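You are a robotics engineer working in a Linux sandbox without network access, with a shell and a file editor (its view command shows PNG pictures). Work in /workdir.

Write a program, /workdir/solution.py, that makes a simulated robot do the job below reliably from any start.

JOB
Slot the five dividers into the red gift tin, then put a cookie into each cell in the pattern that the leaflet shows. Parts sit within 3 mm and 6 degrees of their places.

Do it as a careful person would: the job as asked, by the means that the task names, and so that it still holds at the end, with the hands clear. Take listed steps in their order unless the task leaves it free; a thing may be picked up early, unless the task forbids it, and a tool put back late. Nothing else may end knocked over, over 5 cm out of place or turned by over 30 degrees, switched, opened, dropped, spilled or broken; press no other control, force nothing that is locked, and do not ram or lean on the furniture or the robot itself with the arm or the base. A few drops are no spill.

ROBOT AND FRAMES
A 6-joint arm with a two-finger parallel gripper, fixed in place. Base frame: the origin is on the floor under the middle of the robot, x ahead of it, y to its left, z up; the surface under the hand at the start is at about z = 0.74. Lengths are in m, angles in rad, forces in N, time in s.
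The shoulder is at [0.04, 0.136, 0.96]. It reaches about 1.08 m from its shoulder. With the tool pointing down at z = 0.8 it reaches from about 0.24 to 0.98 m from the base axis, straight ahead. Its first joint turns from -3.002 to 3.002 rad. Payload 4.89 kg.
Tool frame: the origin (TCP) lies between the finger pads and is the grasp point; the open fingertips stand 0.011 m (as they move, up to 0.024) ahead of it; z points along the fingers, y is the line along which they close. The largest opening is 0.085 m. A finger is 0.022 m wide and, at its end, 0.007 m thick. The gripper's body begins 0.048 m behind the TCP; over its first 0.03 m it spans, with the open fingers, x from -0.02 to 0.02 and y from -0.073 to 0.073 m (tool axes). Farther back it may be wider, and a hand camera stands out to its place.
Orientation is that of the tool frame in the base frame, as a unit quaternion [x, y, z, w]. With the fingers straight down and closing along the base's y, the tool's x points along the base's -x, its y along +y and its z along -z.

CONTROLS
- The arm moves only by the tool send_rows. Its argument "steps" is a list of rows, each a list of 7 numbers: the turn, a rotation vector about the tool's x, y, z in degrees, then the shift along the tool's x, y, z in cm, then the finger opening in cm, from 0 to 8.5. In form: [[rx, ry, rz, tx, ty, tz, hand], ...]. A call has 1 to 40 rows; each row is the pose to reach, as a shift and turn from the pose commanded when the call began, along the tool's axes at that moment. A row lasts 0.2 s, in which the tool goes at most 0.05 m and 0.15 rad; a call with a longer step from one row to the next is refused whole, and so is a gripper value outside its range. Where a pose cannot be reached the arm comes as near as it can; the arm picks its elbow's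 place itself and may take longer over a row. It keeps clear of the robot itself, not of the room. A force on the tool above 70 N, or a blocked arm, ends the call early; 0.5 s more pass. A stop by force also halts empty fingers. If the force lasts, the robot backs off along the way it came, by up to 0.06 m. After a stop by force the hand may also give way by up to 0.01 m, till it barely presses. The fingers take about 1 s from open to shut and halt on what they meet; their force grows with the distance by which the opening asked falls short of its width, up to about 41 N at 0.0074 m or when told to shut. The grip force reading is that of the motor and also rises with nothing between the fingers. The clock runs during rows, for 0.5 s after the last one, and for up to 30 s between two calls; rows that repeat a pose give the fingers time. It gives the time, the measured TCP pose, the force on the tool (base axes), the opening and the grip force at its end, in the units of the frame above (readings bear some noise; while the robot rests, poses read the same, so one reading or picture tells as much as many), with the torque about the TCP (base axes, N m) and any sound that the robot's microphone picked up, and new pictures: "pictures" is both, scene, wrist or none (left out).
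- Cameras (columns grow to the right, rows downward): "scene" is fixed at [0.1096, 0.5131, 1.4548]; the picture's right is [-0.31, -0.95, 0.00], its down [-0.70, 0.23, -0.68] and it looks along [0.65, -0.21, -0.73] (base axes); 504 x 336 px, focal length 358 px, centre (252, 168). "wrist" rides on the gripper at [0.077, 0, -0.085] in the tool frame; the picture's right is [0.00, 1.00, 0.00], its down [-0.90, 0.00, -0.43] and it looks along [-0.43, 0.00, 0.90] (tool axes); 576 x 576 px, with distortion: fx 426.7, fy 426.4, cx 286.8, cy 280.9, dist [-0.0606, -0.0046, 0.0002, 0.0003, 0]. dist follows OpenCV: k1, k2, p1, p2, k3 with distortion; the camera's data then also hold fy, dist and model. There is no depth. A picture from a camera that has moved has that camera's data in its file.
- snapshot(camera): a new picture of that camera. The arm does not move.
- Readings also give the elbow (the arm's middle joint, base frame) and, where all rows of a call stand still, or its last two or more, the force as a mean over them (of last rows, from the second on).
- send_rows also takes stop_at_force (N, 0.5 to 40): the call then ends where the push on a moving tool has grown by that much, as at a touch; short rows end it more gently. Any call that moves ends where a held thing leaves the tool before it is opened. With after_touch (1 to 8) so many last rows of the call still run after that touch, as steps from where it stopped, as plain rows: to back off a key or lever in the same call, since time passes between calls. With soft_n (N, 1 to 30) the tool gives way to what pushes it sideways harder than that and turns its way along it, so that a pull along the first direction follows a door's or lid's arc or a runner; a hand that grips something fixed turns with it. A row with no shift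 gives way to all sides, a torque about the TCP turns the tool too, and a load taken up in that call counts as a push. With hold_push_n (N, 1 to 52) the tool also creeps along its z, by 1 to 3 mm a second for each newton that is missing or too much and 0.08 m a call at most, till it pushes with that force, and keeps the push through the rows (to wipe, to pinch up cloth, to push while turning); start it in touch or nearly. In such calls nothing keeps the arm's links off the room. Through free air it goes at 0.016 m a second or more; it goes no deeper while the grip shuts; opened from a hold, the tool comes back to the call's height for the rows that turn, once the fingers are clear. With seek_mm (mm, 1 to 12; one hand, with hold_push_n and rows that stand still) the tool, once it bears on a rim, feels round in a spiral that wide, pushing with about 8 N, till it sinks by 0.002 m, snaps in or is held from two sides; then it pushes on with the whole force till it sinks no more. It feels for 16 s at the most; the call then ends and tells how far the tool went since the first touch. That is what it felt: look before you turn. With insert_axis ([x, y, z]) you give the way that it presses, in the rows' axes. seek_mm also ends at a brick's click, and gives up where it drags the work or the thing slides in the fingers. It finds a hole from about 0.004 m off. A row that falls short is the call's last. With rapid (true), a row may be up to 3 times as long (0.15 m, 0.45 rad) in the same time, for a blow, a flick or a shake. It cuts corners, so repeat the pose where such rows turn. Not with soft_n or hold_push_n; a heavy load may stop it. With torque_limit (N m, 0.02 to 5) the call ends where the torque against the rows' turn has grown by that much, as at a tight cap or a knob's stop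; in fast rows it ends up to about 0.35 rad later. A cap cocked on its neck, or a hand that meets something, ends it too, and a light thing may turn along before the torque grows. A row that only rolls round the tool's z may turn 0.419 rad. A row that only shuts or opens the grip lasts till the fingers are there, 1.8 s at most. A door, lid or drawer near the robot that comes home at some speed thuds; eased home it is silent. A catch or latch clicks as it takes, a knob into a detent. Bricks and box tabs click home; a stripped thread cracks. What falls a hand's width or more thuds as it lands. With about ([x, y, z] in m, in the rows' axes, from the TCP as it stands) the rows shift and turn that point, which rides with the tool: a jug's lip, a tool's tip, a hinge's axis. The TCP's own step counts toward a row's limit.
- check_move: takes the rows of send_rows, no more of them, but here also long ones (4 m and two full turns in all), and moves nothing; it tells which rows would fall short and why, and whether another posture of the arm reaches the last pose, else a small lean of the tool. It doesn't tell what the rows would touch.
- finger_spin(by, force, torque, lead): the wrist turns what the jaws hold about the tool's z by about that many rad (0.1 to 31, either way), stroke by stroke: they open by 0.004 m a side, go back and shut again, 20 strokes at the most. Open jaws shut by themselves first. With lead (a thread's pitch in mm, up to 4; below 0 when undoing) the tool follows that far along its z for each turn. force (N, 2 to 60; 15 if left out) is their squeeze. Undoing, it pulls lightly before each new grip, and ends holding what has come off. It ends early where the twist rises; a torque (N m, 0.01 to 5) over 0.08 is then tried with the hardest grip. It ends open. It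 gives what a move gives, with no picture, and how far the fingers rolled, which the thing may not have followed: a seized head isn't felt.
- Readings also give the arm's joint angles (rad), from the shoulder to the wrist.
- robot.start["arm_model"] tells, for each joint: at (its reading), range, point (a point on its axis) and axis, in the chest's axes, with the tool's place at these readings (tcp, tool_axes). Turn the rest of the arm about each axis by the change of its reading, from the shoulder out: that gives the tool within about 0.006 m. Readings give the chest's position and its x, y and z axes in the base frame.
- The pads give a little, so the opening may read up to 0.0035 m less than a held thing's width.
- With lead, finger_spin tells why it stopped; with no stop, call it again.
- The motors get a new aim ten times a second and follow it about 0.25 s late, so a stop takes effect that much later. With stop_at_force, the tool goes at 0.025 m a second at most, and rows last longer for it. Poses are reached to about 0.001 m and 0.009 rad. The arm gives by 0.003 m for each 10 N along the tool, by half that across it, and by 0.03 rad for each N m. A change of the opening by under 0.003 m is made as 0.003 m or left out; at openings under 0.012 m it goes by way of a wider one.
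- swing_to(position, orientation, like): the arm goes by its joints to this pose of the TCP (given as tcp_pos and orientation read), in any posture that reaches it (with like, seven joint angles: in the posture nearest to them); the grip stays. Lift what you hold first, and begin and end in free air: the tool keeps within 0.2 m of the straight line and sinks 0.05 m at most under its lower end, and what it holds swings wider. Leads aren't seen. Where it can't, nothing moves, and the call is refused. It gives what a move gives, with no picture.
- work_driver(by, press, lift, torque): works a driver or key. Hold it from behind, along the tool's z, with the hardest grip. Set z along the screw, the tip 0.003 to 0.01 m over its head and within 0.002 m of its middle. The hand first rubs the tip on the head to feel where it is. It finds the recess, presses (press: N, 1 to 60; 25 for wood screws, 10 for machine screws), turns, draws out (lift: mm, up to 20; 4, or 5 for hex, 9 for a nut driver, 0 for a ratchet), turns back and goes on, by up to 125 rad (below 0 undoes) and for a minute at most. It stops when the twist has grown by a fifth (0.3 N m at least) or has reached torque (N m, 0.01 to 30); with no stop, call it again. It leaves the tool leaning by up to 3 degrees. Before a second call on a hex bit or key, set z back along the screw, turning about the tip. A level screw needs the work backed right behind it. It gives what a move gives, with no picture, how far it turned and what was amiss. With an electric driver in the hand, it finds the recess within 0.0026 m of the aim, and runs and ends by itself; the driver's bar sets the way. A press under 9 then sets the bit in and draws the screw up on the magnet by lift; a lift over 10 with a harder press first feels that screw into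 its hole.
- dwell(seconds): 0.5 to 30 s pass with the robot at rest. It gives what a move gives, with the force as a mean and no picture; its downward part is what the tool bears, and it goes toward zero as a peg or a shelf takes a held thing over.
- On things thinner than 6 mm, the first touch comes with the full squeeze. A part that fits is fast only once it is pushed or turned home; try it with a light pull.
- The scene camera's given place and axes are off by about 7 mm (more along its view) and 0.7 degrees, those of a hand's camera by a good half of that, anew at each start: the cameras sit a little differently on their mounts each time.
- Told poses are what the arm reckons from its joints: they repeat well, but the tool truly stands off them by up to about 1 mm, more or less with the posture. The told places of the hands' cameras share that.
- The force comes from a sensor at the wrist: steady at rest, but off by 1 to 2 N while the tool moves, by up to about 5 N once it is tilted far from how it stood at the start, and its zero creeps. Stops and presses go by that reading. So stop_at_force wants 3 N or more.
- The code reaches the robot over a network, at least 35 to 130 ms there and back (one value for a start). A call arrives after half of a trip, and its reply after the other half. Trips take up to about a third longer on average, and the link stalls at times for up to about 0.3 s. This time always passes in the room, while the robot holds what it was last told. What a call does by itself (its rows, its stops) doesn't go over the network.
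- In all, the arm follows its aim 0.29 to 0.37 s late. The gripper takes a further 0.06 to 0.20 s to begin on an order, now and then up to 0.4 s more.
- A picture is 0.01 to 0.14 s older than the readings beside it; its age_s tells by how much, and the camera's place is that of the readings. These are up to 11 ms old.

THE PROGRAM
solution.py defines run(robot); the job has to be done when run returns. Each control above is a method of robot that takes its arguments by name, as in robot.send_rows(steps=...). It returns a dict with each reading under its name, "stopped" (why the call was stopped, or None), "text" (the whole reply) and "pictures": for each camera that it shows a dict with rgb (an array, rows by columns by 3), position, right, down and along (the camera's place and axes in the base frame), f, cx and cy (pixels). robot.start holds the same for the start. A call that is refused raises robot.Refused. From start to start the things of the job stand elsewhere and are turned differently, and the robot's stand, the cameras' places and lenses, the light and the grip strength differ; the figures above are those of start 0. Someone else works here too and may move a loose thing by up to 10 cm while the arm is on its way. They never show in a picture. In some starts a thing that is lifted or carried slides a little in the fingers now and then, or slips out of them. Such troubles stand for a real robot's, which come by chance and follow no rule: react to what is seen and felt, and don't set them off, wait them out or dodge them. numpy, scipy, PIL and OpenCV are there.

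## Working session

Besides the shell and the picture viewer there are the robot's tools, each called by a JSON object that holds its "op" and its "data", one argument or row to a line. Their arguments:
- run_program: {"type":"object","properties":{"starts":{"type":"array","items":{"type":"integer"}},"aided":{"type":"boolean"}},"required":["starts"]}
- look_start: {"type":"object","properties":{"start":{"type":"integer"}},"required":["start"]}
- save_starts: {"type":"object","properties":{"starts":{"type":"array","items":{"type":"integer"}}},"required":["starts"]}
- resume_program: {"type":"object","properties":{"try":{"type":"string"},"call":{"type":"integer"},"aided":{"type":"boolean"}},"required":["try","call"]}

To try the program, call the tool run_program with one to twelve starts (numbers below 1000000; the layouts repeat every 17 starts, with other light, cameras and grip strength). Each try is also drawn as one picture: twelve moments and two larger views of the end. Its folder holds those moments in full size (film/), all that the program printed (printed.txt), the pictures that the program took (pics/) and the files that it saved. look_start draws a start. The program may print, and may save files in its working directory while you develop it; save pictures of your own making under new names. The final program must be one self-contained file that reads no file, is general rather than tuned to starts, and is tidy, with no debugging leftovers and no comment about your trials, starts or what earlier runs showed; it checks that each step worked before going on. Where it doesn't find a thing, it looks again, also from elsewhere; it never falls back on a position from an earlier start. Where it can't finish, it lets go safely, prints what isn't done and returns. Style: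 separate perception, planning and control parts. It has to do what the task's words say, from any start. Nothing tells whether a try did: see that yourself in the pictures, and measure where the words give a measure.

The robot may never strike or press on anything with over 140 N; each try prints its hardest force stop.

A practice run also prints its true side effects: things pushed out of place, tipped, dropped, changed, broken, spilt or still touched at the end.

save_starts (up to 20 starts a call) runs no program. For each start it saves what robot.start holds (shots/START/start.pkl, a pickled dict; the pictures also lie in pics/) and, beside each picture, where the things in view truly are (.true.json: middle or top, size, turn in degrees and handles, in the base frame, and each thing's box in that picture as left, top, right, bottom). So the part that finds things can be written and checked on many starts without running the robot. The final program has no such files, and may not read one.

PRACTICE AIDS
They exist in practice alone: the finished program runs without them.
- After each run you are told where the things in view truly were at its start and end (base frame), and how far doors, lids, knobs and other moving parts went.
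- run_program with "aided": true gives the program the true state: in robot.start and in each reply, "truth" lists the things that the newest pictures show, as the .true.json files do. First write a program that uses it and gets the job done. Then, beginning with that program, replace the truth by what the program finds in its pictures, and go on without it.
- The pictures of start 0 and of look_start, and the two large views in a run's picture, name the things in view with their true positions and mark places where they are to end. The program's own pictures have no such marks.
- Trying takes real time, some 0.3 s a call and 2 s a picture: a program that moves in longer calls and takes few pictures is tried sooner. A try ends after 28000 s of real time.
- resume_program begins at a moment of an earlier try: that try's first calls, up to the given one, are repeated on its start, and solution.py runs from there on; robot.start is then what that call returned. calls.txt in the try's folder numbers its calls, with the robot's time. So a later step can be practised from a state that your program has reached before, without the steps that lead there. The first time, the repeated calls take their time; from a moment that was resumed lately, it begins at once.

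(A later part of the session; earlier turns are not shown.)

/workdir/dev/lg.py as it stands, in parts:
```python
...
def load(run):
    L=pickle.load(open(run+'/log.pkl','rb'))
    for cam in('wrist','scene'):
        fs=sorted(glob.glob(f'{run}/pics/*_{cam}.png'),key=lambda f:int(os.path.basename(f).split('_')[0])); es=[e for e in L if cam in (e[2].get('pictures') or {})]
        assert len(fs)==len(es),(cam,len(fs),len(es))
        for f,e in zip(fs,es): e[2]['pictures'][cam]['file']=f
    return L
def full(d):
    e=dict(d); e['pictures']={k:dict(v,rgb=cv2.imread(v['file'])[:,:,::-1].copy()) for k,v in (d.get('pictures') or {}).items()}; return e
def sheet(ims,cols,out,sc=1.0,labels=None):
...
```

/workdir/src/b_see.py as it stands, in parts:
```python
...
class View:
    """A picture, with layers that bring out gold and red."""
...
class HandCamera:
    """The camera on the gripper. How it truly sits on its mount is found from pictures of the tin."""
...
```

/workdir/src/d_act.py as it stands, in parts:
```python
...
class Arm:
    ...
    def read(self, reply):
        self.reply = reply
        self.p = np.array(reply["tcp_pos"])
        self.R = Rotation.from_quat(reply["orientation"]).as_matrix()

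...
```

```bash
cd /workdir && cat src/c_plan.py src/d_act.py; cat dev/rec.py dev/lg.py
```

```text
# ======================================================================================
# Planning
# ======================================================================================

FINGER_HALF_WIDTH = 0.011
TRAVEL_Z = TABLE_Z + 0.10        # the TCP's least height on its way from one thing to another
LEANS = np.radians([0, 5, -5, 9, -9, 14, -14, 20, -20, 26, -26, 32])
HEADINGS = np.radians(np.arange(0, 360, 15))
# Outer points of the camera, the gripper's body and the wrist, in the tool's axes.
HAND = np.array([(0.10, 0.03, -0.085), (0.10, -0.03, -0.085),
                 *product((-0.03, 0.03), (-0.075, 0.075), [-0.05]),
                 *product((-0.06, 0.06), (-0.06, 0.06), [-0.2])])


class Space:
    """Where the tool may go: within the arm's reach, and clear of the leaflet."""

    def __init__(self, start):
        model = start["arm_model"]
        point, axis = np.array(model["point"]), np.array(model["axis"])
        self.shoulder = at_height(point[0], 0.0) + start["chest position"]
        self.side = (point[5] - point[0]) @ axis[1]
        self.wrist = abs((point[6] - point[5]) @ axis[5])
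        self.hand = (model["tcp"] - point[5]) @ axis[6]
        links = [point[3] - point[1], point[4] - point[3]]
        self.length = sum(np.linalg.norm(np.cross(link, axis[1])) for link in links)
        self.roll_limit = model["range"][6][1]
        self.leaflet = None

    def azimuth(self, pose):
        """The direction of the arm's plane at this pose."""
        x, y, _ = pose.p - self.hand * pose.R[:, 2] - self.shoulder
        return np.arctan2(y, x) - np.arcsin(min(1.0, self.side / np.hypot(x, y)))

    def roll(self, pose):
        """The heading from the arm's plane, 0 to 2 pi: the last joint can't pass these ends."""
        return (pose.heading - self.azimuth(pose)) % (2 * np.pi)

    def swing(self, a, b):
        """The change of heading from a to b, the way round that the last joint allows."""
        return self.roll(b) - self.roll(a) + self.azimuth(b) - self.azimuth(a)

    def spare(self, pose):
        """How much farther the arm could stretch, and how much farther its last joint could turn."""
        x, _, z = pose.R.T
        normal = unit(self.azimuth(pose) + np.pi / 2)
        outward = np.cross(z, normal)
        outward /= np.linalg.norm(outward)
        forearm_end = pose.p - self.hand * z - self.wrist * outward - self.side * normal
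        return (self.length - np.linalg.norm(forearm_end - self.shoulder),
                self.roll_limit - np.arccos(np.clip(-x @ outward, -1, 1)))

    def clearance(self, pose):
        """The distance from the hand to the leaflet's sheet, which leans away from the reader."""
        if self.leaflet is None:
            return np.inf
        points = pose.p + HAND @ pose.R.T
        u, v = self.leaflet.local(points)
        before = (points[:, 2] - PANEL_Z) * np.sin(LEAFLET_LEAN) - v * np.cos(LEAFLET_LEAN)
        beside = np.maximum(u - 0.09, -0.39 - u)
        return np.hypot(before.clip(0), beside.clip(0)).min()

    def allows(self, *poses, margin=0.008):
        return all(stretch > margin and twist > 15 * margin and self.clearance(pose) > 0.025 + margin
                   for pose in poses for stretch, twist in [self.spare(pose)])

    def line(self, a, b, step):
        """Poses from a to b, at most a step and a row's turn apart."""
        swing = self.swing(a, b)
        count = np.ceil(max(np.linalg.norm(b.p - a.p) / step, np.hypot(swing, b.lean - a.lean) / 0.13, 1))
        return [Pose(a.p + t * (b.p - a.p), a.heading + t * swing, a.lean + t * (b.lean - a.lean))
                for t in np.arange(1, count + 1) / count]

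    def drawn_in(self, pose):
        """The pose, drawn toward the robot as far as its reach and the leaflet require."""
        inward = -at_height(pose.p, 0) / apart(pose.p, 0)
        for _ in range(60):
            if self.spare(pose)[0] > 0.003 and self.clearance(pose) > 0.025:
                break
            pose = pose.shifted(0.003 * inward)
        return pose

    def route(self, a, b):
        """Poses that lead from a up, across and down to b."""
        over_a, over_b = (pose.raised(max(0.0, TRAVEL_Z - pose.p[2])) for pose in (a, b))
        return [over_a, *map(self.drawn_in, self.line(over_a, over_b, 0.033)), b]


@dataclass(frozen=True)
class Hold:
    """How the fingers hold a part: their lean, and where their tips are from the part's own point."""
    lean: float
    along: float
    above: float
    tips: float          # how far the tips stand ahead of the TCP

    def pose(self, point, heading):
        above = self.above + FINGER_HALF_WIDTH * abs(np.sin(self.lean))
        pose = Pose(point + self.along * unit(heading) + above * UP, heading, self.lean)
        return pose.shifted(-self.tips * pose.R[:, 2])

    def on(self, edge, heading):
        """The pose on a divider with this top edge, the way round that is nearest to the heading."""
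        return self.pose(edge.p, heading + wrap(edge.angle - heading, np.pi))


def seat_of(divider, tin):
    """Where the divider's top edge belongs."""
    return Place(at_height(tin.at(divider.in_tin), GRID_Z), tin.angle + divider.turn)


def cell_of(index, tin):
    return at_height(tin.at(*CELLS[index]), FLOOR_Z)


def over_cell(index, tin):
    """Where a cookie's foot is when the fingertips that hold it stand just above the dividers."""
    return at_height(cell_of(index, tin), GRID_Z - 0.001)


class Planner:
    """Chooses poses to look from, to grip and to let go."""

    def __init__(self, space, camera):
        self.space, self.camera = space, camera

    def strain(self, pose):
        """A cost for leaning, for coming near the leaflet and for turning the last joint far."""
        return (4 * abs(pose.lean) + 10 * max(0.0, 0.07 - self.space.clearance(pose))
                + 0.05 * abs(self.space.roll(pose) - np.pi))

    def look_down(self, target, distance, heading, lean=0.0, keep=0.2, sights=(5, 13, 21)):
        """A pose whose camera sees the target from as near overhead as can be, close to the heading."""
        options = []
        for turned, leaned, sight in product(np.radians(np.arange(-180, 180, 20)), LEANS, np.radians(sights)):
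            pose = Pose(target, heading + turned, leaned)
            pose = pose.shifted(-pose.R @ (self.camera.mount + distance * np.array([-np.sin(sight), 0, np.cos(sight)])))
            cost = abs(leaned - sight) + keep * abs(turned) + 0.5 * abs(leaned - lean)
            options.append((cost, pose.raised(max(0.0, TRAVEL_Z - 0.01 - pose.p[2]))))
        for _, pose in sorted(options, key=lambda option: option[0]):
            if self.space.allows(pose):
                return pose
        raise Setback("there is no place to look from")

    def calibration_poses(self, tin):
        """Poses that see the tin from several sides and distances."""
        outward = self.space.azimuth(Pose(tin.p, 0.0))
        return [self.look_down(tin.p, distance, outward + roll, keep=1.5, sights=(12, 20, 28, 36))
                for roll, distance in ((5.3, 0.21), (4.2, 0.17), (3.1, 0.27), (2.1, 0.17), (1.0, 0.21))]

    def vantage(self, near, gap, serves):
        """The pose nearest to this one, turned alike, whose camera serves the purpose."""
        shifts = np.array(list(product(np.arange(-6, 5) * 0.02, np.arange(-3, 4) * 0.02, np.arange(8) * 0.02)))
        for u, v, up in shifts[np.argsort(np.linalg.norm(shifts * (1, 1.5, 1), axis=1))]:
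            pose = near.shifted(u * unit(near.heading) + v * unit(near.heading + np.pi / 2) + up * UP)
            if serves(self.camera.at(pose.p, pose.R, gap)) and self.space.allows(pose):
                return pose
        raise Setback("there is no place to look from")

    def look_at_tin(self, near, tin):
        points, sides = rim_points(tin)
        return self.vantage(near, 0.0, lambda camera: fixes_tin(sides[camera.shows(points, 30)], 1.6))

    def look_at_divider(self, near, gap, edge, length):
        ends = edge.at(np.array([-1, 1]) * (length / 2 + 0.014))
        return self.vantage(near, gap, lambda camera: camera.shows(ends, 5).all())

    def move_divider(self, divider, edge, tin):
        """The hold, and the poses in the rack and in the tin. A short one is held beside the crossing."""
        seat, options = seat_of(divider, tin), []
        offsets = (0.0,) if divider.length == LONG else (-0.02, 0.02)
        for lean, along, first, second in product(LEANS, offsets, (0, np.pi), (0, np.pi)):
            hold = Hold(lean, along, -0.014, 0.024)
            take, put = hold.pose(edge.p, edge.angle + first), hold.pose(seat.p, seat.angle + second)
            if self.space.allows(take, take.raised(0.06), put, put.raised(0.06)):
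                cost = self.strain(take) + self.strain(put) + 0.1 * abs(self.space.swing(take, put)) + 10 * along
                options.append((cost, hold, take, put))
        if not options:
            raise Setback(f"the {divider.name} can't be brought to its place")
        return min(options, key=lambda option: option[0])[1:]

    def finger_room(self, cookie, heading, others, tin):
        """How far the open fingers round this cookie stay from other cookies and from the tin."""
        fingers = Place(cookie.p, heading).at(np.array([[-0.012], [0.0], [0.012]]), np.array([-0.034, -0.021, 0.021, 0.034]))
        u, v = tin.local(fingers)
        return min([np.maximum(abs(u) - RIM[0], abs(v) - RIM[1]).min() - BEAD] + [
            np.linalg.norm(fingers - other.p, axis=-1).min() - COOKIE_RADIUS for other in others])

    def move_cookie(self, cookie, others, index, tin, blocked):
        """The hold, and the poses at the cookie and over its cell. Blocked poses met something before."""
        points, _ = rim_points(tin)
        take_costs = [100 * max(0.0, 0.008 - self.finger_room(cookie, heading, others, tin)) + sum(
            2 * np.cos(heading - pose.heading) ** 2 for pose in blocked if apart(pose.p, cookie.p) < 0.02)
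            for heading in HEADINGS]
        options = []
        for lean in LEANS:
            if options and min(option[0] for option in options) < 8 * abs(lean):
                break
            hold = Hold(lean, 0.0, 0.003, 0.022)
            takes, puts = [], []
            for heading, cost in zip(HEADINGS, take_costs):
                take, put = hold.pose(cookie.p, heading), hold.pose(over_cell(index, tin), heading + tin.angle)
                if self.space.allows(take, take.raised(0.07)):
                    takes.append((cost + self.strain(take), self.space.roll(take), take))
                if self.space.allows(put, put.raised(0.04)):
                    in_view = self.camera.at(put.p, put.R, 0.0).shows(points).sum()
                    puts.append((self.strain(put) + 0.4 * max(0.0, 1 - in_view / 70), self.space.roll(put), put))
            options += [(a + b + 0.1 * abs(roll_a - roll_b), hold, take, put)
                        for (a, roll_a, take), (b, roll_b, put) in product(takes, puts)]
        if not options:
            raise Setback(f"the {cookie.kind.name} can't be brought to its cell")
        return min(options, key=lambda option: option[0])[1:]


# ======================================================================================
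# Control: the arm
# ======================================================================================

class Arm:
    """Moves the tool through poses in the base frame, keeping track of the pose last commanded."""

    def __init__(self, robot, space):
        self.robot, self.space = robot, space
        self.read(robot.start)
        self.aim_p, self.aim_R = self.p, self.R
        self.readings = 1            # how many readings the commanded pose has been checked against
        self.opening = 0.085

    def read(self, reply):
        self.reply = reply
        self.p = np.array(reply["tcp_pos"])
        self.R = Rotation.from_quat(reply["orientation"]).as_matrix()

    @property
    def pose(self):
        x, y, _ = self.aim_R.T
        return Pose(self.aim_p, np.arctan2(y[1], y[0]) + np.pi / 2, np.arcsin(x[2]))

    def send(self, path, **options):
        """One call through these poses. Gives the reason why it was stopped, if it was."""
        rows = [[*np.degrees(turn_of(self.aim_R.T @ pose.R)), *(100 * self.aim_R.T @ (pose.p - self.aim_p)),
                 100 * self.opening] for pose in path]
        before, end = self.pose, path[-1]
        self.read(self.robot.send_rows(steps=np.array(rows).tolist(), **options))
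        if self.reply["stopped"]:
            passed = [pose for a, b in zip([before] + path, path) for pose in self.space.line(a, b, 0.0005)]
            end = min(passed, key=lambda pose: np.linalg.norm(pose.p - self.p) + 0.05 * np.linalg.norm(pose.R - self.R))
            self.readings = 0
        miss_p, miss_R = self.p - end.p, turn_of(self.R @ end.R.T)
        if "stop_at_force" in options:
            gain = 0.0
        else:
            astray = np.linalg.norm(miss_p) > 0.003 or np.linalg.norm(miss_R) > 0.03
            self.readings = 1 if astray else min(self.readings + 1, 5)
            gain = 1 / self.readings
        self.aim_p, self.aim_R = end.p + gain * miss_p, turn(gain * miss_R) @ end.R
        return self.reply["stopped"]

    def move(self, *goals, step=0.036, opening=None, pictures=None):
        """Go through the goals in free air and come to rest."""
        self.opening = self.opening if opening is None else opening
        path = [self.pose]
        for goal in goals:
            path += self.space.line(path[-1], goal, step)
        path = path[1:] + path[-1:]
        while path:
            part, path = path[:38], path[38:]
            if self.send(part, **({"pictures": pictures} if pictures and not path else {})):
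                raise Setback(self.reply["stopped"])

    def travel(self, goal, **options):
        self.move(*self.space.route(self.pose, goal), **options)

    def feel(self, goal, force, **options):
        """Go slowly toward the goal, till the push grows by this force. Gives the height left to go."""
        self.send(self.space.line(self.pose, goal, 0.005), stop_at_force=force, **options)
        return self.p[2] - goal.p[2]

    def grip(self, opening):
        """Move the fingers alone. Gives the opening that they reach."""
        self.opening = opening
        self.read(self.robot.send_rows(steps=[[0, 0, 0, 0, 0, 0, 100 * opening]] * 3))
        return self.reply["opening"]


# ======================================================================================
# Control: the job
# ======================================================================================

TRIES = 5
DIVIDER_OPEN, DIVIDER_FREE = 0.020, 0.014
COOKIE_OPEN, COOKIE_SHUT, COOKIE_FREE = 0.042, 0.027, 0.036   # shut just enough: cookies are brittle


@dataclass(frozen=True, eq=False)
class Load:
    """What the fingers hold: where it was taken, the opening that shows it's there, and one that frees it."""
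    taken: Pose
< truncated lines 299-351 >
...:
        """Find the tin, and from it how the hand's camera sits."""
        tin = self.search(find_tin, "tin")
        poses, replies = self.plan.calibration_poses(tin), []
        for pose in poses:
            self.arm.travel(pose, opening=0.085, pictures="wrist")
            replies.append(self.arm.reply)
        tin = find_tin(View(self.camera.of(replies[2], 0.085)), tin.p, 0.25)
        self.tin = tin and self.camera.calibrate(replies, tin)
        if self.tin is None:
            raise Setback("the pictures of the tin don't agree")

    def locate_rack(self):
        view = self.look(self.plan.look_down(self.rack.p, 0.28, self.rack.angle + np.pi / 2), opening=0.085)
        rack = find_rack(view, self.rack.p, 0.22)
        if rack is None or apart(rack.p, self.rack.p) > 0.05:
            self.rack = self.search(find_rack, "rack")
            raise Setback("the rack was not where it had been seen")
        self.rack = rack

    def track_tin(self, view):
        """Update the tin's place from this picture. Tells if the rim is there, and if that fixes it fully."""
        tin, fixed = fit_tin(view, self.tin)
        self.tin = tin or self.tin
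        return tin is not None, fixed

    def sight_tin(self, near):
        """Measure the tin afresh from close to the pose that near() gives; seek it if it has gone."""
        for attempt in range(TRIES):
            view = self.look(self.plan.look_at_tin(near().raised(0.02 * (attempt % 2)), self.tin))
            if self.track_tin(view)[1]:
                return
            if attempt % 2 == 0:
                tin = self.search(lambda view: find_tin(view, self.tin.p, 0.3), "tin")
                view = self.look(self.plan.look_down(tin.p, 0.27, self.arm.pose.heading, keep=0.05))
                tin = find_tin(view, tin.p, 0.25) or tin
                self.tin = Place(tin.p, self.tin.angle + wrap(tin.angle - self.tin.angle, np.pi))
                self.track_tin(view)
        raise Setback("the tin's rim was not made out")

    def approach_tin(self, goal, hover):
        """Bring the tool to goal(), a pose that depends on the tin's place, and see that the tin has stayed."""
        for _ in range(TRIES):
            self.sight_tin(lambda: goal().raised(hover))
            aim = goal()
            if not self.space.allows(aim, margin=0.002):
                break
            self.arm.travel(aim.raised(0.012))
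            self.arm.move(aim, step=0.006, pictures="wrist")
            if self.track_tin(self.view())[0] and apart(goal().p, aim.p) < 0.0015:
                return
        raise Setback("the tin was not where the hand could meet it")

    # ---------------------------------------------------------------- holding

    def holds(self):
        return self.load is not None and self.arm.reply["opening"] > self.load.width

    def take(self, load, shut, name):
        self.load = load
        self.arm.grip(shut)
        if not self.holds():
            raise Setback(f"the fingers missed the {name}")

    def release(self):
        self.arm.grip(self.load.free)
        self.load = None

    def let_go(self):
        """Put back what the fingers hold, and rise."""
        if self.holds():
            taken = self.load.taken
            self.arm.move(self.arm.pose.raised(max(0.0, TRAVEL_Z - self.arm.p[2])), step=0.01)
            self.arm.travel(taken.raised(0.03))
            self.arm.feel(taken.raised(-0.002), 12 if self.arm.opening == 0 else 5)
        if self.load:
            self.release()
        self.arm.move(self.arm.pose.raised(max(0.0, TRAVEL_Z - self.arm.p[2])), step=0.015)

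    def persist(self, step, *arguments):
        """Do a step, again if need be. False if it would not work."""
        for _ in range(TRIES):
            try:
                self.let_go() if self.load or self.arm.p[2] < TRAVEL_Z - 0.02 else None
                step(*arguments)
                return True
            except Setback as setback:
                print("Setback:", setback)
        return False

    # ---------------------------------------------------------------- dividers

    def sight_divider(self, divider):
        """Measure the divider in the rack from above, and choose how to move it."""
        edge = Place(at_height(self.rack.at(divider.in_rack), RACK_Z), self.rack.angle + np.pi / 2)
        hold, take, put = self.plan.move_divider(divider, edge, self.tin)
        for attempt in range(3):
            near = hold.on(edge, take.heading).raised(0.05 + 0.015 * attempt)
            view = self.look(self.plan.look_at_divider(near, DIVIDER_OPEN, edge, divider.length), opening=DIVIDER_OPEN)
            guess, found = edge, fit_divider(view, edge, divider.length)
            edge = found or edge
            if found and abs(guess.local(found.p)[1]) < 0.003:
                return hold, hold.on(edge, take.heading), put
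        raise Setback(f"the {divider.name} was not seen in the rack")

    def press_home(self, pose):
        """Press on a divider's top edge with shut fingers. Gives how high it still stands."""
        self.arm.move(pose.raised(0.015), opening=0.0)
        high = self.arm.feel(pose.raised(-0.008), 10) - 0.008
        self.arm.move(pose.raised(0.03), step=0.015)
        return high

    def slot_in(self, divider):
        hold, take, put = self.sight_divider(divider)
        self.arm.travel(take.raised(0.022))
        if self.arm.feel(take, 8) > 0.003:
            raise Setback(f"the fingers met something at the {divider.name}")
        self.take(Load(take, 0.0013, DIVIDER_FREE), 0.0, divider.name)
        self.arm.move(take.raised(0.03), step=0.01)

        def seated():
            return hold.on(seat_of(divider, self.tin), put.heading)

        self.approach_tin(lambda: seated().raised(0.042), 0.02)
        high = self.arm.feel(seated().raised(-0.01), 10) - 0.01
        if high > 0.007 or not self.holds():
            raise Setback(f"the {divider.name} stuck {1000 * high:.0f} mm short of its seat")
        self.release()
        self.arm.move(seated().raised(0.06), step=0.02, pictures="wrist")
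        view = self.view()
        self.track_tin(view)
        seat = seat_of(divider, self.tin)
        edge = fit_top_edge(view, seat, divider.length)
        in_line = edge and abs(seat.local(edge.at(np.array([-0.5, 0.5]) * divider.length))[1]).max() < 0.002
        if abs(high) > 0.0015 or not in_line:
            high = self.press_home(replace(hold, along=0.0, above=0.0).on(seat, put.heading))
            print("pressed", high, in_line)
        self.dividers_left.remove(divider)

    # ---------------------------------------------------------------- cookies

    def note_cookies(self, view, around, half):
        """Replace what is known of the cookies in this picture by what it shows."""
        seen = [cookie for cookie in find_cookies(view, around, half) if self.may_lie_at(cookie.p)]
        self.cookies = seen + [cookie for cookie in self.cookies if not (
            any(apart(cookie.p, other.p) < 0.025 for other in seen)
            or apart(cookie.p, around) < half - 0.03 and view.camera.shows(cookie.p + ring([0.03], 8)).all())]

    def may_lie_at(self, point):
        """Whether a loose cookie can be at this point: not in the tin, nor printed on the leaflet."""
        u, v = self.tin.local(point)
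        right, back = self.space.leaflet.local(point)
        return (abs(u) > RIM[0] or abs(v) > RIM[1]) and not (-0.39 < right < 0.09 and back > -0.02)

    def known(self, kind):
        return [cookie for cookie in self.cookies if cookie.kind is kind]

    def seek_cookies(self, kind, around):
        """Look from higher up, then over the whole table, till a cookie of this kind is seen."""
        for centre in (around, self.tray):
            if not self.known(kind):
                view = self.look(self.plan.look_down(centre, 0.33, self.arm.pose.heading, sights=(18, 26)), opening=0.085)
                self.note_cookies(view, centre, 0.25)
        if not self.known(kind):
            self.cookies += self.search(lambda view: [
                cookie for cookie in find_cookies(view, self.tray, 0.45, 0.95, 0.2)
                if cookie.kind is kind and self.may_lie_at(cookie.p)] or None, kind.name)

    def choose_cookie(self, index):
        """Of the cookies of the right kind, the one that is as far out among them as the cell among its like."""
        kind, cell = self.pattern[index], cell_of(index, self.tin)
        nearer = sum(apart(cell_of(other, self.tin), 0) < apart(cell, 0)
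                     for other in self.cells_left if self.pattern[other] is kind)
        cookies = sorted(self.known(kind), key=lambda cookie: apart(cookie.p, 0))
        return cookies[min(nearer, len(cookies) - 1)]

    def sight_cookie(self, index):
        """Measure a cookie for this cell from close above, and choose how to move it."""
        kind, around = self.pattern[index], self.tray

        def moves(cookie):
            others = [other for other in self.cookies if other is not cookie]
            return self.plan.move_cookie(cookie, others, index, self.tin, self.blocked)

        for _ in range(TRIES):
            self.seek_cookies(kind, around)
            guess = self.choose_cookie(index)
            around, (_, take, _) = guess.p, moves(guess)
            pose = self.plan.look_down(around + kind.waist * UP, 0.17, take.heading, take.lean)
            self.note_cookies(self.look(pose, opening=COOKIE_OPEN), around, 0.15)
            for cookie in self.known(kind):
                if cookie is not guess and apart(cookie.p, around) < 0.015:
                    return cookie, *moves(cookie)
            self.cookies = [cookie for cookie in self.cookies if cookie is not guess]
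        raise Setback(f"no {kind.name} was seen from close by")

    def fill(self, index):
        cookie, hold, take, put = self.sight_cookie(index)
        kind = cookie.kind
        self.arm.travel(take.raised(0.028))
        if self.arm.feel(take, 5, pictures="wrist") > 0.002:
            self.blocked.append(take)
            raise Setback(f"the fingers met something at the {kind.name}")
        still = fit_cookie(self.view(), cookie.p + kind.waist * UP, kind)
        if not any(apart(spot, cookie.p) < 0.006 for spot in round_spots(self.view(), cookie.p, 0.03, 0.65)):
            raise Setback(f"the {kind.name} has been moved")
        self.cookies.remove(cookie)
        self.take(Load(take, COOKIE_SHUT + 0.0007, COOKIE_FREE), COOKIE_SHUT, kind.name)
        self.arm.move(take.raised(0.02), step=0.01)
        self.approach_tin(lambda: hold.pose(over_cell(index, self.tin), put.heading), 0.04)
        if not self.holds():
            raise Setback(f"the {kind.name} has left the fingers")
        self.release()
        self.cells_left.remove(index)
        view = self.look(self.plan.look_down(cell_of(index, self.tin) + kind.waist * UP, 0.17, put.heading, put.lean))
        self.track_tin(view)
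        middle = cell_of(index, self.tin)
        found = cookie_in_cell(view, middle, kind)
        print(kind.name, round(np.degrees(put.lean)), still and np.round(1000 * (still.p - cookie.p))[:2], found and np.round(1000 * (found.p - middle), 1)[:2])

    # ---------------------------------------------------------------- the whole

    def work(self):
        if not all(self.persist(step) for step in (self.survey, self.calibrate, self.locate_rack)):
            return
        if not all(self.persist(self.slot_in, divider) for divider in DIVIDERS):
            return
        for index in range(len(CELLS)):
            self.persist(self.fill, index)

    def withdraw(self):
        self.let_go()
        pose = self.arm.pose
        inward = -at_height(pose.p, 0) / apart(pose.p, 0)
        self.arm.travel(self.space.drawn_in(Pose(at_height(pose.p, TABLE_Z + 0.25) + 0.1 * inward, pose.heading)))

    def undone(self):
        return [divider.name for divider in self.dividers_left] + [f"cell {index + 1}" for index in self.cells_left]


def run(robot):
    job = Job(robot)
    for step in (job.work, job.withdraw):
        try:
            step()
        except (Setback, robot.Refused) as error:
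            print("Stopped:", error)
    print("Not done: " + ", ".join(job.undone()) if job.undone() else "The dividers and the cookies are in place.")


import pickle as _pk, sys as _sys
class _Rec:
    def __init__(s,r):
        s._r=r; s.Refused=r.Refused; s.start=r.start; s.log=[('start',{},s._slim(r.start),'',{})]
    def _slim(s,d):
        e=dict(d); e.pop('text',None)
        if e.get('pictures'): e['pictures']={k:{a:b for a,b in v.items() if a!='rgb'} for k,v in e['pictures'].items()}
        return e
    def __getattr__(s,n):
        f=getattr(s._r,n)
        def g(**k):
            fr=_sys._getframe(1); names=[]; job=None; path=None
            while fr and fr.f_code.co_name!='run':
                names.append(fr.f_code.co_name)
                if fr.f_code.co_name=='send': path=fr.f_locals['path']
                if isinstance(fr.f_locals.get('self'),Job): job=fr.f_locals['self']
                fr=fr.f_back
            st={}
            if job:
                st=dict(err=job.camera.error.copy(),tin=job.tin and (job.tin.p,job.tin.angle),goal=path and (path[-1].p,path[-1].heading,path[-1].lean),
                        cookies=[(c.kind.name,c.p) for c in job.cookies],nd=len(job.dividers_left),cells=list(job.cells_left),load=job.load is not None)
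            d=f(**k); s.log.append((n,k,s._slim(d),'/'.join(x for x in names[::-1] if x not in('work','persist','<genexpr>','send')),st)); return d
        return g
_run=run
def run(robot):
    r=_Rec(robot)
    try: _run(r)
    finally: _pk.dump(r.log,open('log.pkl','wb'))
import pickle,glob,cv2,numpy as np,json,os
from scipy.spatial.transform import Rotation as Rot
np.set_printoptions(precision=4,suppress=True,linewidth=220)
def load(run):
    L=pickle.load(open(run+'/log.pkl','rb'))
    for cam in('wrist','scene'):
        fs=sorted(glob.glob(f'{run}/pics/*_{cam}.png'),key=lambda f:int(os.path.basename(f).split('_')[0])); es=[e for e in L if cam in (e[2].get('pictures') or {})]
        assert len(fs)==len(es),(cam,len(fs),len(es))
        for f,e in zip(fs,es): e[2]['pictures'][cam]['file']=f
    return L
def full(d):
    e=dict(d); e['pictures']={k:dict(v,rgb=cv2.imread(v['file'])[:,:,::-1].copy()) for k,v in (d.get('pictures') or {}).items()}; return e
def sheet(ims,cols,out,sc=1.0,labels=None):
    o=[]
    for i,im in enumerate(ims):
        im=cv2.resize(np.ascontiguousarray(im[:,:,::-1]),None,fx=sc,fy=sc,interpolation=cv2.INTER_AREA if sc<1 else cv2.INTER_CUBIC)
        if labels: cv2.putText(im,str(labels[i]),(3,14),0,0.45,(0,255,255),1)
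        o.append(im)
    h=max(i.shape[0] for i in o); w=max(i.shape[1] for i in o)
    o=[cv2.copyMakeBorder(i,0,h-i.shape[0],0,w-i.shape[1],0) for i in o]
    while len(o)%cols: o.append(np.zeros_like(o[0]))
    cv2.imwrite(out,np.vstack([np.hstack(o[i:i+cols]) for i in range(0,len(o),cols)]))
```

```bash
cd /workdir && sed -n 62,145p src/d_act.py; cat > build.sh <<'E'
#!/bin/sh
cd /workdir
cat src/a_base.py src/b_see.py src/c_plan.py src/d_act.py > solution.py
[ "$1" = dev ] && cat dev/rec.py >> solution.py
python3 -m py_compile solution.py
E
chmod +x build.sh; ./build.sh dev
```

```text
        self.send(self.space.line(self.pose, goal, 0.005), stop_at_force=force, **options)
        return self.p[2] - goal.p[2]

    def grip(self, opening):
        """Move the fingers alone. Gives the opening that they reach."""
        self.opening = opening
        self.read(self.robot.send_rows(steps=[[0, 0, 0, 0, 0, 0, 100 * opening]] * 3))
        return self.reply["opening"]


# ======================================================================================
# Control: the job
# ======================================================================================

TRIES = 5
DIVIDER_OPEN, DIVIDER_FREE = 0.020, 0.014
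COOKIE_OPEN, COOKIE_SHUT, COOKIE_FREE = 0.042, 0.027, 0.036   # shut just enough: cookies are brittle


@dataclass(frozen=True, eq=False)
class Load:
    """What the fingers hold: where it was taken, the opening that shows it's there, and one that frees it."""
    taken: Pose
    width: float
    free: float


class Job:
    def __init__(self, robot):
        self.robot = robot
        self.space = Space(robot.start)
        self.camera = HandCamera(robot.start)
        self.plan = Planner(self.space, self.camera)
        self.arm = Arm(robot, self.space)
        self.load = None
        self.pattern = self.tin = self.rack = self.tray = None
        self.cookies, self.blocked = [], []
        self.dividers_left, self.cells_left = list(DIVIDERS), list(range(len(CELLS)))

    # ---------------------------------------------------------------- looking

    def view(self):
        """The wrist picture of the last move."""
        reply = self.arm.reply
        return View(self.camera.of(reply, 0.0 if self.load else reply["opening"]))

    def look(self, pose, **options):
        self.arm.travel(pose, pictures="wrist", **options)
        return self.view()

    def scene(self):
        return View(Camera.told(self.robot.snapshot(camera="scene")["pictures"]["scene"]))

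    def overviews(self):
        """Pictures of the whole table: the fixed camera's, then more as the arm moves aside."""
        scene = self.scene()
        yield scene
        for turned in (0.0, 0.35, -0.35, 0.8, -0.8):
            bearing = np.arctan2(scene.middle[1], scene.middle[0]) + turned
            yield self.look(Pose(at_height(0.6 * unit(bearing), TABLE_Z + 0.33), bearing + np.pi))
            yield self.scene()

    def search(self, find, name):
        for view in self.overviews():
            found = find(view)
            if found is not None:
                return found
        raise Setback(f"the {name} was not found")

    def survey(self):
        leaflet = self.search(find_leaflet, "leaflet's pattern")
        self.pattern, self.space.leaflet = leaflet.pattern, leaflet.place
        self.rack = self.search(find_rack, "rack")
        self.tray = self.search(find_tray, "tray of cookies")

    def calibrate(self):
        """Find the tin, and from it how the hand's camera sits."""
        tin = self.search(find_tin, "tin")
        poses, replies = self.plan.calibration_poses(tin), []
        for pose in poses:
            self.arm.travel(pose, opening=0.085, pictures="wrist")
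            replies.append(self.arm.reply)
        tin = find_tin(View(self.camera.of(replies[2], 0.085)), tin.p, 0.25)
        self.tin = tin and self.camera.calibrate(replies, tin)
```

{"op": "run_program", "data": {
  "starts": [0,2],
  "aided": true
}}

```text
start 0: the program ran to its end; ended at 377 s after 174 calls; force stops 0; side effects: none; picture: runs/019_start0/film.png
truly, at the start (base frame, m): gift tin middle [0.661, 0.398, 0.752], turned 50.0 degrees; long divider middle [0.899, 0.145, 0.761], turned 45.0 degrees; short divider middle [0.803, 0.241, 0.761], turned 45.0 degrees; short divider middle [0.827, 0.217, 0.761], turned 45.0 degrees; short divider middle [0.851, 0.193, 0.761], turned 45.0 degrees; short divider middle [0.875, 0.169, 0.761], turned 45.0 degrees; pineapple tart middle [0.498, 0.551, 0.755], turned -113.0 degrees; pineapple tart middle [0.54, 0.509, 0.755], turned -144.0 degrees; pandan cookie middle [0.576, 0.625, 0.752], turned 53.0 degrees; pandan cookie middle [0.62, 0.582, 0.752], turned 8.0 degrees; chocolate cashew cookie middle [0.422, 0.477, 0.754], turned 106.0 degrees; chocolate cashew cookie middle [0.464, 0.434, 0.754], turned -161.0 degrees; strawberry cookie middle [0.537, 0.588, 0.752], turned 78.0 degrees; strawberry cookie middle [0.581, 0.546, 0.752], turned -127.0 degrees; snow cookie middle [0.461, 0.516, 0.754], turned 123.0 degrees; snow cookie middle [0.501, 0.469, 0.754], turned -9.0 degrees
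truly, at the end (base frame, m): gift tin middle [0.662, 0.399, 0.752], turned 50.0 degrees; long divider middle [0.662, 0.398, 0.759], turned 50.0 degrees; short divider middle [0.619, 0.348, 0.759], turned -40.0 degrees; short divider middle [0.648, 0.382, 0.759], turned -40.0 degrees; short divider middle [0.676, 0.416, 0.759], turned -40.0 degrees; short divider middle [0.704, 0.449, 0.759], turned -40.0 degrees; pineapple tart middle [0.622, 0.317, 0.755], turned -142.0 degrees; pineapple tart middle [0.7, 0.483, 0.755], turned -158.0 degrees; pandan cookie middle [0.673, 0.447, 0.752], turned 45.0 degrees; pandan cookie middle [0.651, 0.351, 0.752], turned 0.0 degrees; chocolate cashew cookie middle [0.68, 0.383, 0.754], turned 79.0 degrees; chocolate cashew cookie middle [0.645, 0.412, 0.754], turned -169.0 degrees; strawberry cookie middle [0.617, 0.379, 0.752], turned 47.0 degrees; strawberry cookie middle [0.708, 0.417, 0.752], turned -135.0 degrees; snow cookie middle [0.735, 0.452, 0.754], turned 108.0 degrees; snow cookie middle [0.589, 0.346, 0.754], turned 7.0 degrees
snow cookie 0 [1. 1.] [0.  0.2]
strawberry cookie 0 [-1. -0.] [0.9 0.9]
chocolate cashew cookie 0 [0. 0.] [-0.8 -1.8]
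pandan cookie 0 [1. 1.] [-0.2  0.6]
pineapple tart 0 [ 0. -1.] [-2.6  1.7]
pineapple tart 0 [-0. -1.] [-0.9 -0.4]
Setback: the pandan cookie has been moved
pandan cookie 0 [1. 0.] [ 1.3 -0.3]
chocolate cashew cookie 0 [ 1. -0.] [ 0.7 -2.9]
strawberry cookie 0 [-1. -1.] [ 1.5 -1.6]
snow cookie 0 [1. 0.] [-0.5 -0.2]
The dividers and the cookies are in place.

start 2: the program ran to its end; ended at 62 s after 27 calls; force stops 0; side effects: none; picture: runs/019_start2/film.png
truly, at the start (base frame, m): gift tin middle [0.734, 0.407, 0.752], turned -130.0 degrees; long divider middle [1.005, 0.181, 0.761], turned 45.0 degrees; short divider middle [0.909, 0.277, 0.761], turned 45.0 degrees; short divider middle [0.933, 0.253, 0.761], turned 45.0 degrees; short divider middle [0.957, 0.229, 0.761], turned 45.0 degrees; short divider middle [0.981, 0.205, 0.761], turned 45.0 degrees; pineapple tart middle [0.587, 0.576, 0.755], turned -115.0 degrees; pineapple tart middle [0.627, 0.532, 0.755], turned -146.0 degrees; pandan cookie middle [0.667, 0.647, 0.752], turned 51.0 degrees; pandan cookie middle [0.709, 0.602, 0.752], turned 6.0 degrees; chocolate cashew cookie middle [0.508, 0.504, 0.754], turned 104.0 degrees; chocolate cashew cookie middle [0.549, 0.46, 0.754], turned -162.0 degrees; strawberry cookie middle [0.627, 0.611, 0.752], turned 76.0 degrees; strawberry cookie middle [0.669, 0.567, 0.752], turned -129.0 degrees; snow cookie middle [0.548, 0.541, 0.754], turned 121.0 degrees; snow cookie middle [0.587, 0.493, 0.754], turned -11.0 degrees
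truly, at the end (base frame, m): gift tin middle [0.734, 0.407, 0.752], turned -130.0 degrees; long divider middle [1.005, 0.181, 0.761], turned 45.0 degrees; short divider middle [0.909, 0.277, 0.761], turned 45.0 degrees; short divider middle [0.933, 0.253, 0.761], turned 45.0 degrees; short divider middle [0.957, 0.229, 0.761], turned 45.0 degrees; short divider middle [0.981, 0.205, 0.761], turned 45.0 degrees; pineapple tart middle [0.587, 0.576, 0.755], turned -115.0 degrees; pineapple tart middle [0.627, 0.532, 0.755], turned -146.0 degrees; pandan cookie middle [0.667, 0.647, 0.752], turned 51.0 degrees; pandan cookie middle [0.709, 0.602, 0.752], turned 6.0 degrees; chocolate cashew cookie middle [0.508, 0.504, 0.754], turned 104.0 degrees; chocolate cashew cookie middle [0.549, 0.46, 0.754], turned -162.0 degrees; strawberry cookie middle [0.627, 0.611, 0.752], turned 76.0 degrees; strawberry cookie middle [0.669, 0.567, 0.752], turned -129.0 degrees; snow cookie middle [0.548, 0.541, 0.754], turned 121.0 degrees; snow cookie middle [0.587, 0.493, 0.754], turned -11.0 degrees
Setback: the long divider was not seen in the rack
Setback: the long divider was not seen in the rack
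Setback: the long divider was not seen in the rack
Setback: the long divider was not seen in the rack
Setback: the long divider was not seen in the rack
Not done: long divider, short divider 1, short divider 2, short divider 3, short divider 4, cell 1, cell 2, cell 3, cell 4, cell 5, cell 6, cell 7, cell 8, cell 9, cell 10
```

View /workdir/runs/019_start0/film.png

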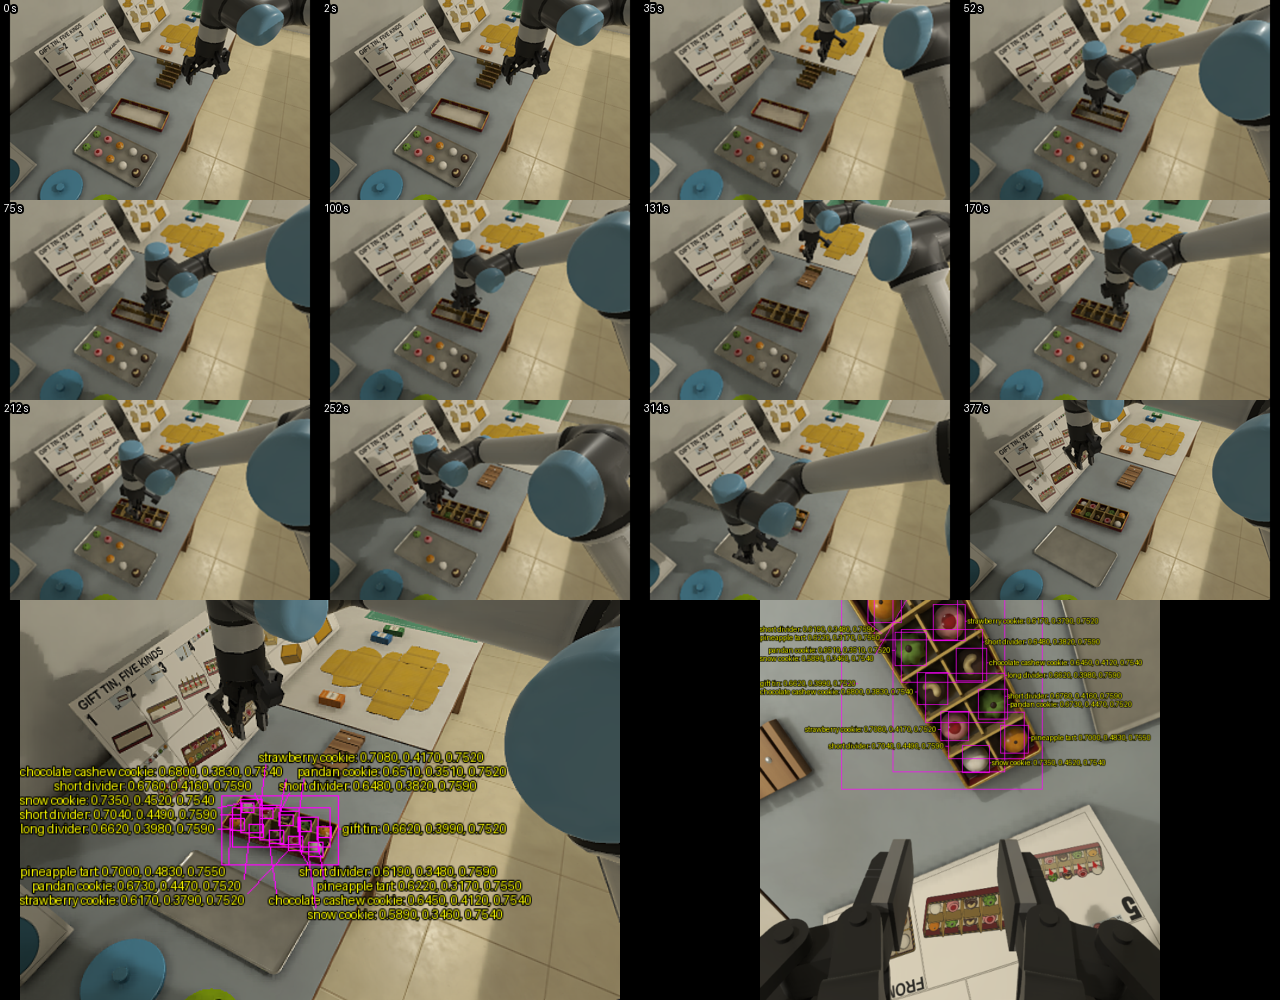

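```bash
cd /workdir && ls runs/019_start2/pics | head -40; cat > dev/env.py <<'E'
import sys; sys.path.insert(0,'/workdir/dev')
from lg import *
exec(''.join(open(f'/workdir/src/{f}.py').read() for f in ('a_base','b_see','c_plan','d_act')))
def camof(L,e):
    hc=HandCamera(full(L[0][2])); hc.error=e[4]['err'].copy(); return hc
def viewof(L,e,gap=None):
    d=full(e[2]); return View(camof(L,e).of(d,(0.0 if e[4].get('load') else d['opening']) if gap is None else gap))
E
python3 - <<'E'
exec(open('/workdir/dev/env.py').read())
L=load('runs/019_start2')
for i,e in enumerate(L[:14]): print(i,e[0],e[3],np.round(e[2].get('tcp_pos',0),3),list((e[2].get('pictures') or {}).keys()), e[4].get('err'))
print(L[9][2].get('truth'))
ims=[full(e[2])['pictures']['wrist']['rgb'] for e in L[:14] if 'wrist' in (e[2].get('pictures') or {})]
sheet(ims[-4:],2,'v/a.png')
E
```

```text
000_scene.json
000_scene.png
000_wrist.json
000_wrist.png
001_scene.json
001_scene.png
002_scene.json
002_scene.png
003_scene.json
003_scene.png
004_scene.json
004_scene.png
005_wrist.json
005_wrist.png
007_wrist.json
007_wrist.png
008_wrist.json
008_wrist.png
010_wrist.json
010_wrist.png
011_wrist.json
011_wrist.png
013_wrist.json
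013_wrist.png
014_wrist.json
014_wrist.png
016_wrist.json
016_wrist.png
017_wrist.json
017_wrist.png
018_wrist.json
018_wrist.png
019_wrist.json
019_wrist.png
021_wrist.json
021_wrist.png
022_wrist.json
022_wrist.png
023_wrist.json
023_wrist.png
0 start  [0.368 0.284 1.026] ['scene', 'wrist'] None
1 snapshot survey/search/overviews/scene 0 ['scene'] [0. 0. 0. 0. 0. 0.]
2 snapshot survey/search/overviews/scene 0 ['scene'] [0. 0. 0. 0. 0. 0.]
3 snapshot survey/search/overviews/scene 0 ['scene'] [0. 0. 0. 0. 0. 0.]
4 snapshot calibrate/search/overviews/scene 0 ['scene'] [0. 0. 0. 0. 0. 0.]
5 send_rows calibrate/travel/move [0.699 0.437 0.877] ['wrist'] [0. 0. 0. 0. 0. 0.]
6 send_rows calibrate/travel/move [0.748 0.461 0.837] ['wrist'] [0. 0. 0. 0. 0. 0.]
7 send_rows calibrate/travel/move [0.787 0.423 0.937] ['wrist'] [0. 0. 0. 0. 0. 0.]
8 send_rows calibrate/travel/move [0.782 0.374 0.837] ['wrist'] [0. 0. 0. 0. 0. 0.]
9 send_rows calibrate/travel/move [0.73  0.358 0.878] ['wrist'] [0. 0. 0. 0. 0. 0.]
10 send_rows locate_rack/look/travel/move [0.916 0.177 0.951] ['wrist'] [-0.0051  0.0052  0.0023 -0.0056 -0.0087  0.0029]
11 send_rows slot_in/sight_divider/look/travel/move [0.972 0.149 0.838] ['wrist'] [-0.0051  0.0052  0.0023 -0.0056 -0.0087  0.0029]
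12 send_rows slot_in/sight_divider/look/travel/move [0.958 0.135 0.853] ['wrist'] [-0.0051  0.0052  0.0023 -0.0056 -0.0087  0.0029]
13 send_rows slot_in/sight_divider/look/travel/move [0.958 0.135 0.868] ['wrist'] [-0.0051  0.0052  0.0023 -0.0056 -0.0087  0.0029]
[{'name': 'gift tin', 'centre': [0.734, 0.407, 0.752], 'size': [0.226, 0.094, 0.024], 'yaw': -130.0, 'tilt': 0, 'foot_top_z': [0.74, 0.764]}, {'name': 'long divider', 'centre': [1.005, 0.181, 0.761], 'size': [0.218, 0.003, 0.03], 'yaw': 45.0, 'tilt': 0, 'foot_top_z': [0.746, 0.776]}, {'name': 'short divider', 'centre': [0.909, 0.277, 0.761], 'size': [0.086, 0.003, 0.03], 'yaw': 45.0, 'tilt': 0, 'foot_top_z': [0.746, 0.776]}, {'name': 'short divider', 'centre': [0.933, 0.253, 0.761], 'size': [0.086, 0.003, 0.03], 'yaw': 45.0, 'tilt': 0, 'foot_top_z': [0.746, 0.776]}, {'name': 'short divider', 'centre': [0.957, 0.229, 0.761], 'size': [0.086, 0.003, 0.03], 'yaw': 45.0, 'tilt': 0, 'foot_top_z': [0.746, 0.776]}, {'name': 'short divider', 'centre': [0.981, 0.205, 0.761], 'size': [0.086, 0.003, 0.03], 'yaw': 45.0, 'tilt': 0, 'foot_top_z': [0.746, 0.776]}, {'name': 'pineapple tart', 'centre': [0.587, 0.576, 0.755], 'size': [0.029, 0.029, 0.022], 'yaw': -115.0, 'tilt': 0, 'foot_top_z': [0.744, 0.765]}, {'name': 'pineapple tart', 'centre': [0.627, 0.532, 0.755], 'size': [0.029, 0.029, 0.022], 'yaw': -146.0, 'tilt': 0, 'foot_top_z': [0.744, 0.765]}, {'name': 'pandan cookie', 'centre': [0.667, 0.647, 0.752], 'size': [0.029, 0.029, 0.016], 'yaw': 51.0, 'tilt': 0, 'foot_top_z': [0.744, 0.76]}, {'name': 'pandan cookie', 'centre': [0.709, 0.602, 0.752], 'size': [0.029, 0.029, 0.016], 'yaw': 6.0, 'tilt': 0, 'foot_top_z': [0.744, 0.76]}, {'name': 'chocolate cashew cookie', 'centre': [0.508, 0.504, 0.754], 'size': [0.029, 0.029, 0.019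], 'yaw': 104.0, 'tilt': 0, 'foot_top_z': [0.744, 0.763]}, {'name': 'chocolate cashew cookie', 'centre': [0.549, 0.46, 0.754], 'size': [0.029, 0.029, 0.019], 'yaw': -162.0, 'tilt': 0, 'foot_top_z': [0.744, 0.763]}, {'name': 'strawberry cookie', 'centre': [0.627, 0.611, 0.752], 'size': [0.029, 0.029, 0.016], 'yaw': 76.0, 'tilt': 0, 'foot_top_z': [0.744, 0.76]}, {'name': 'strawberry cookie', 'centre': [0.669, 0.567, 0.752], 'size': [0.029, 0.029, 0.016], 'yaw': -129.0, 'tilt': 0, 'foot_top_z': [0.744, 0.76]}, {'name': 'snow cookie', 'centre': [0.548, 0.541, 0.754], 'size': [0.029, 0.029, 0.02], 'yaw': 121.0, 'tilt': 0, 'foot_top_z': [0.744, 0.764]}, {'name': 'snow cookie', 'centre': [0.587, 0.493, 0.754], 'size': [0.029, 0.029, 0.02], 'yaw': -11.0, 'tilt': 0, 'foot_top_z': [0.744, 0.764]}]
```

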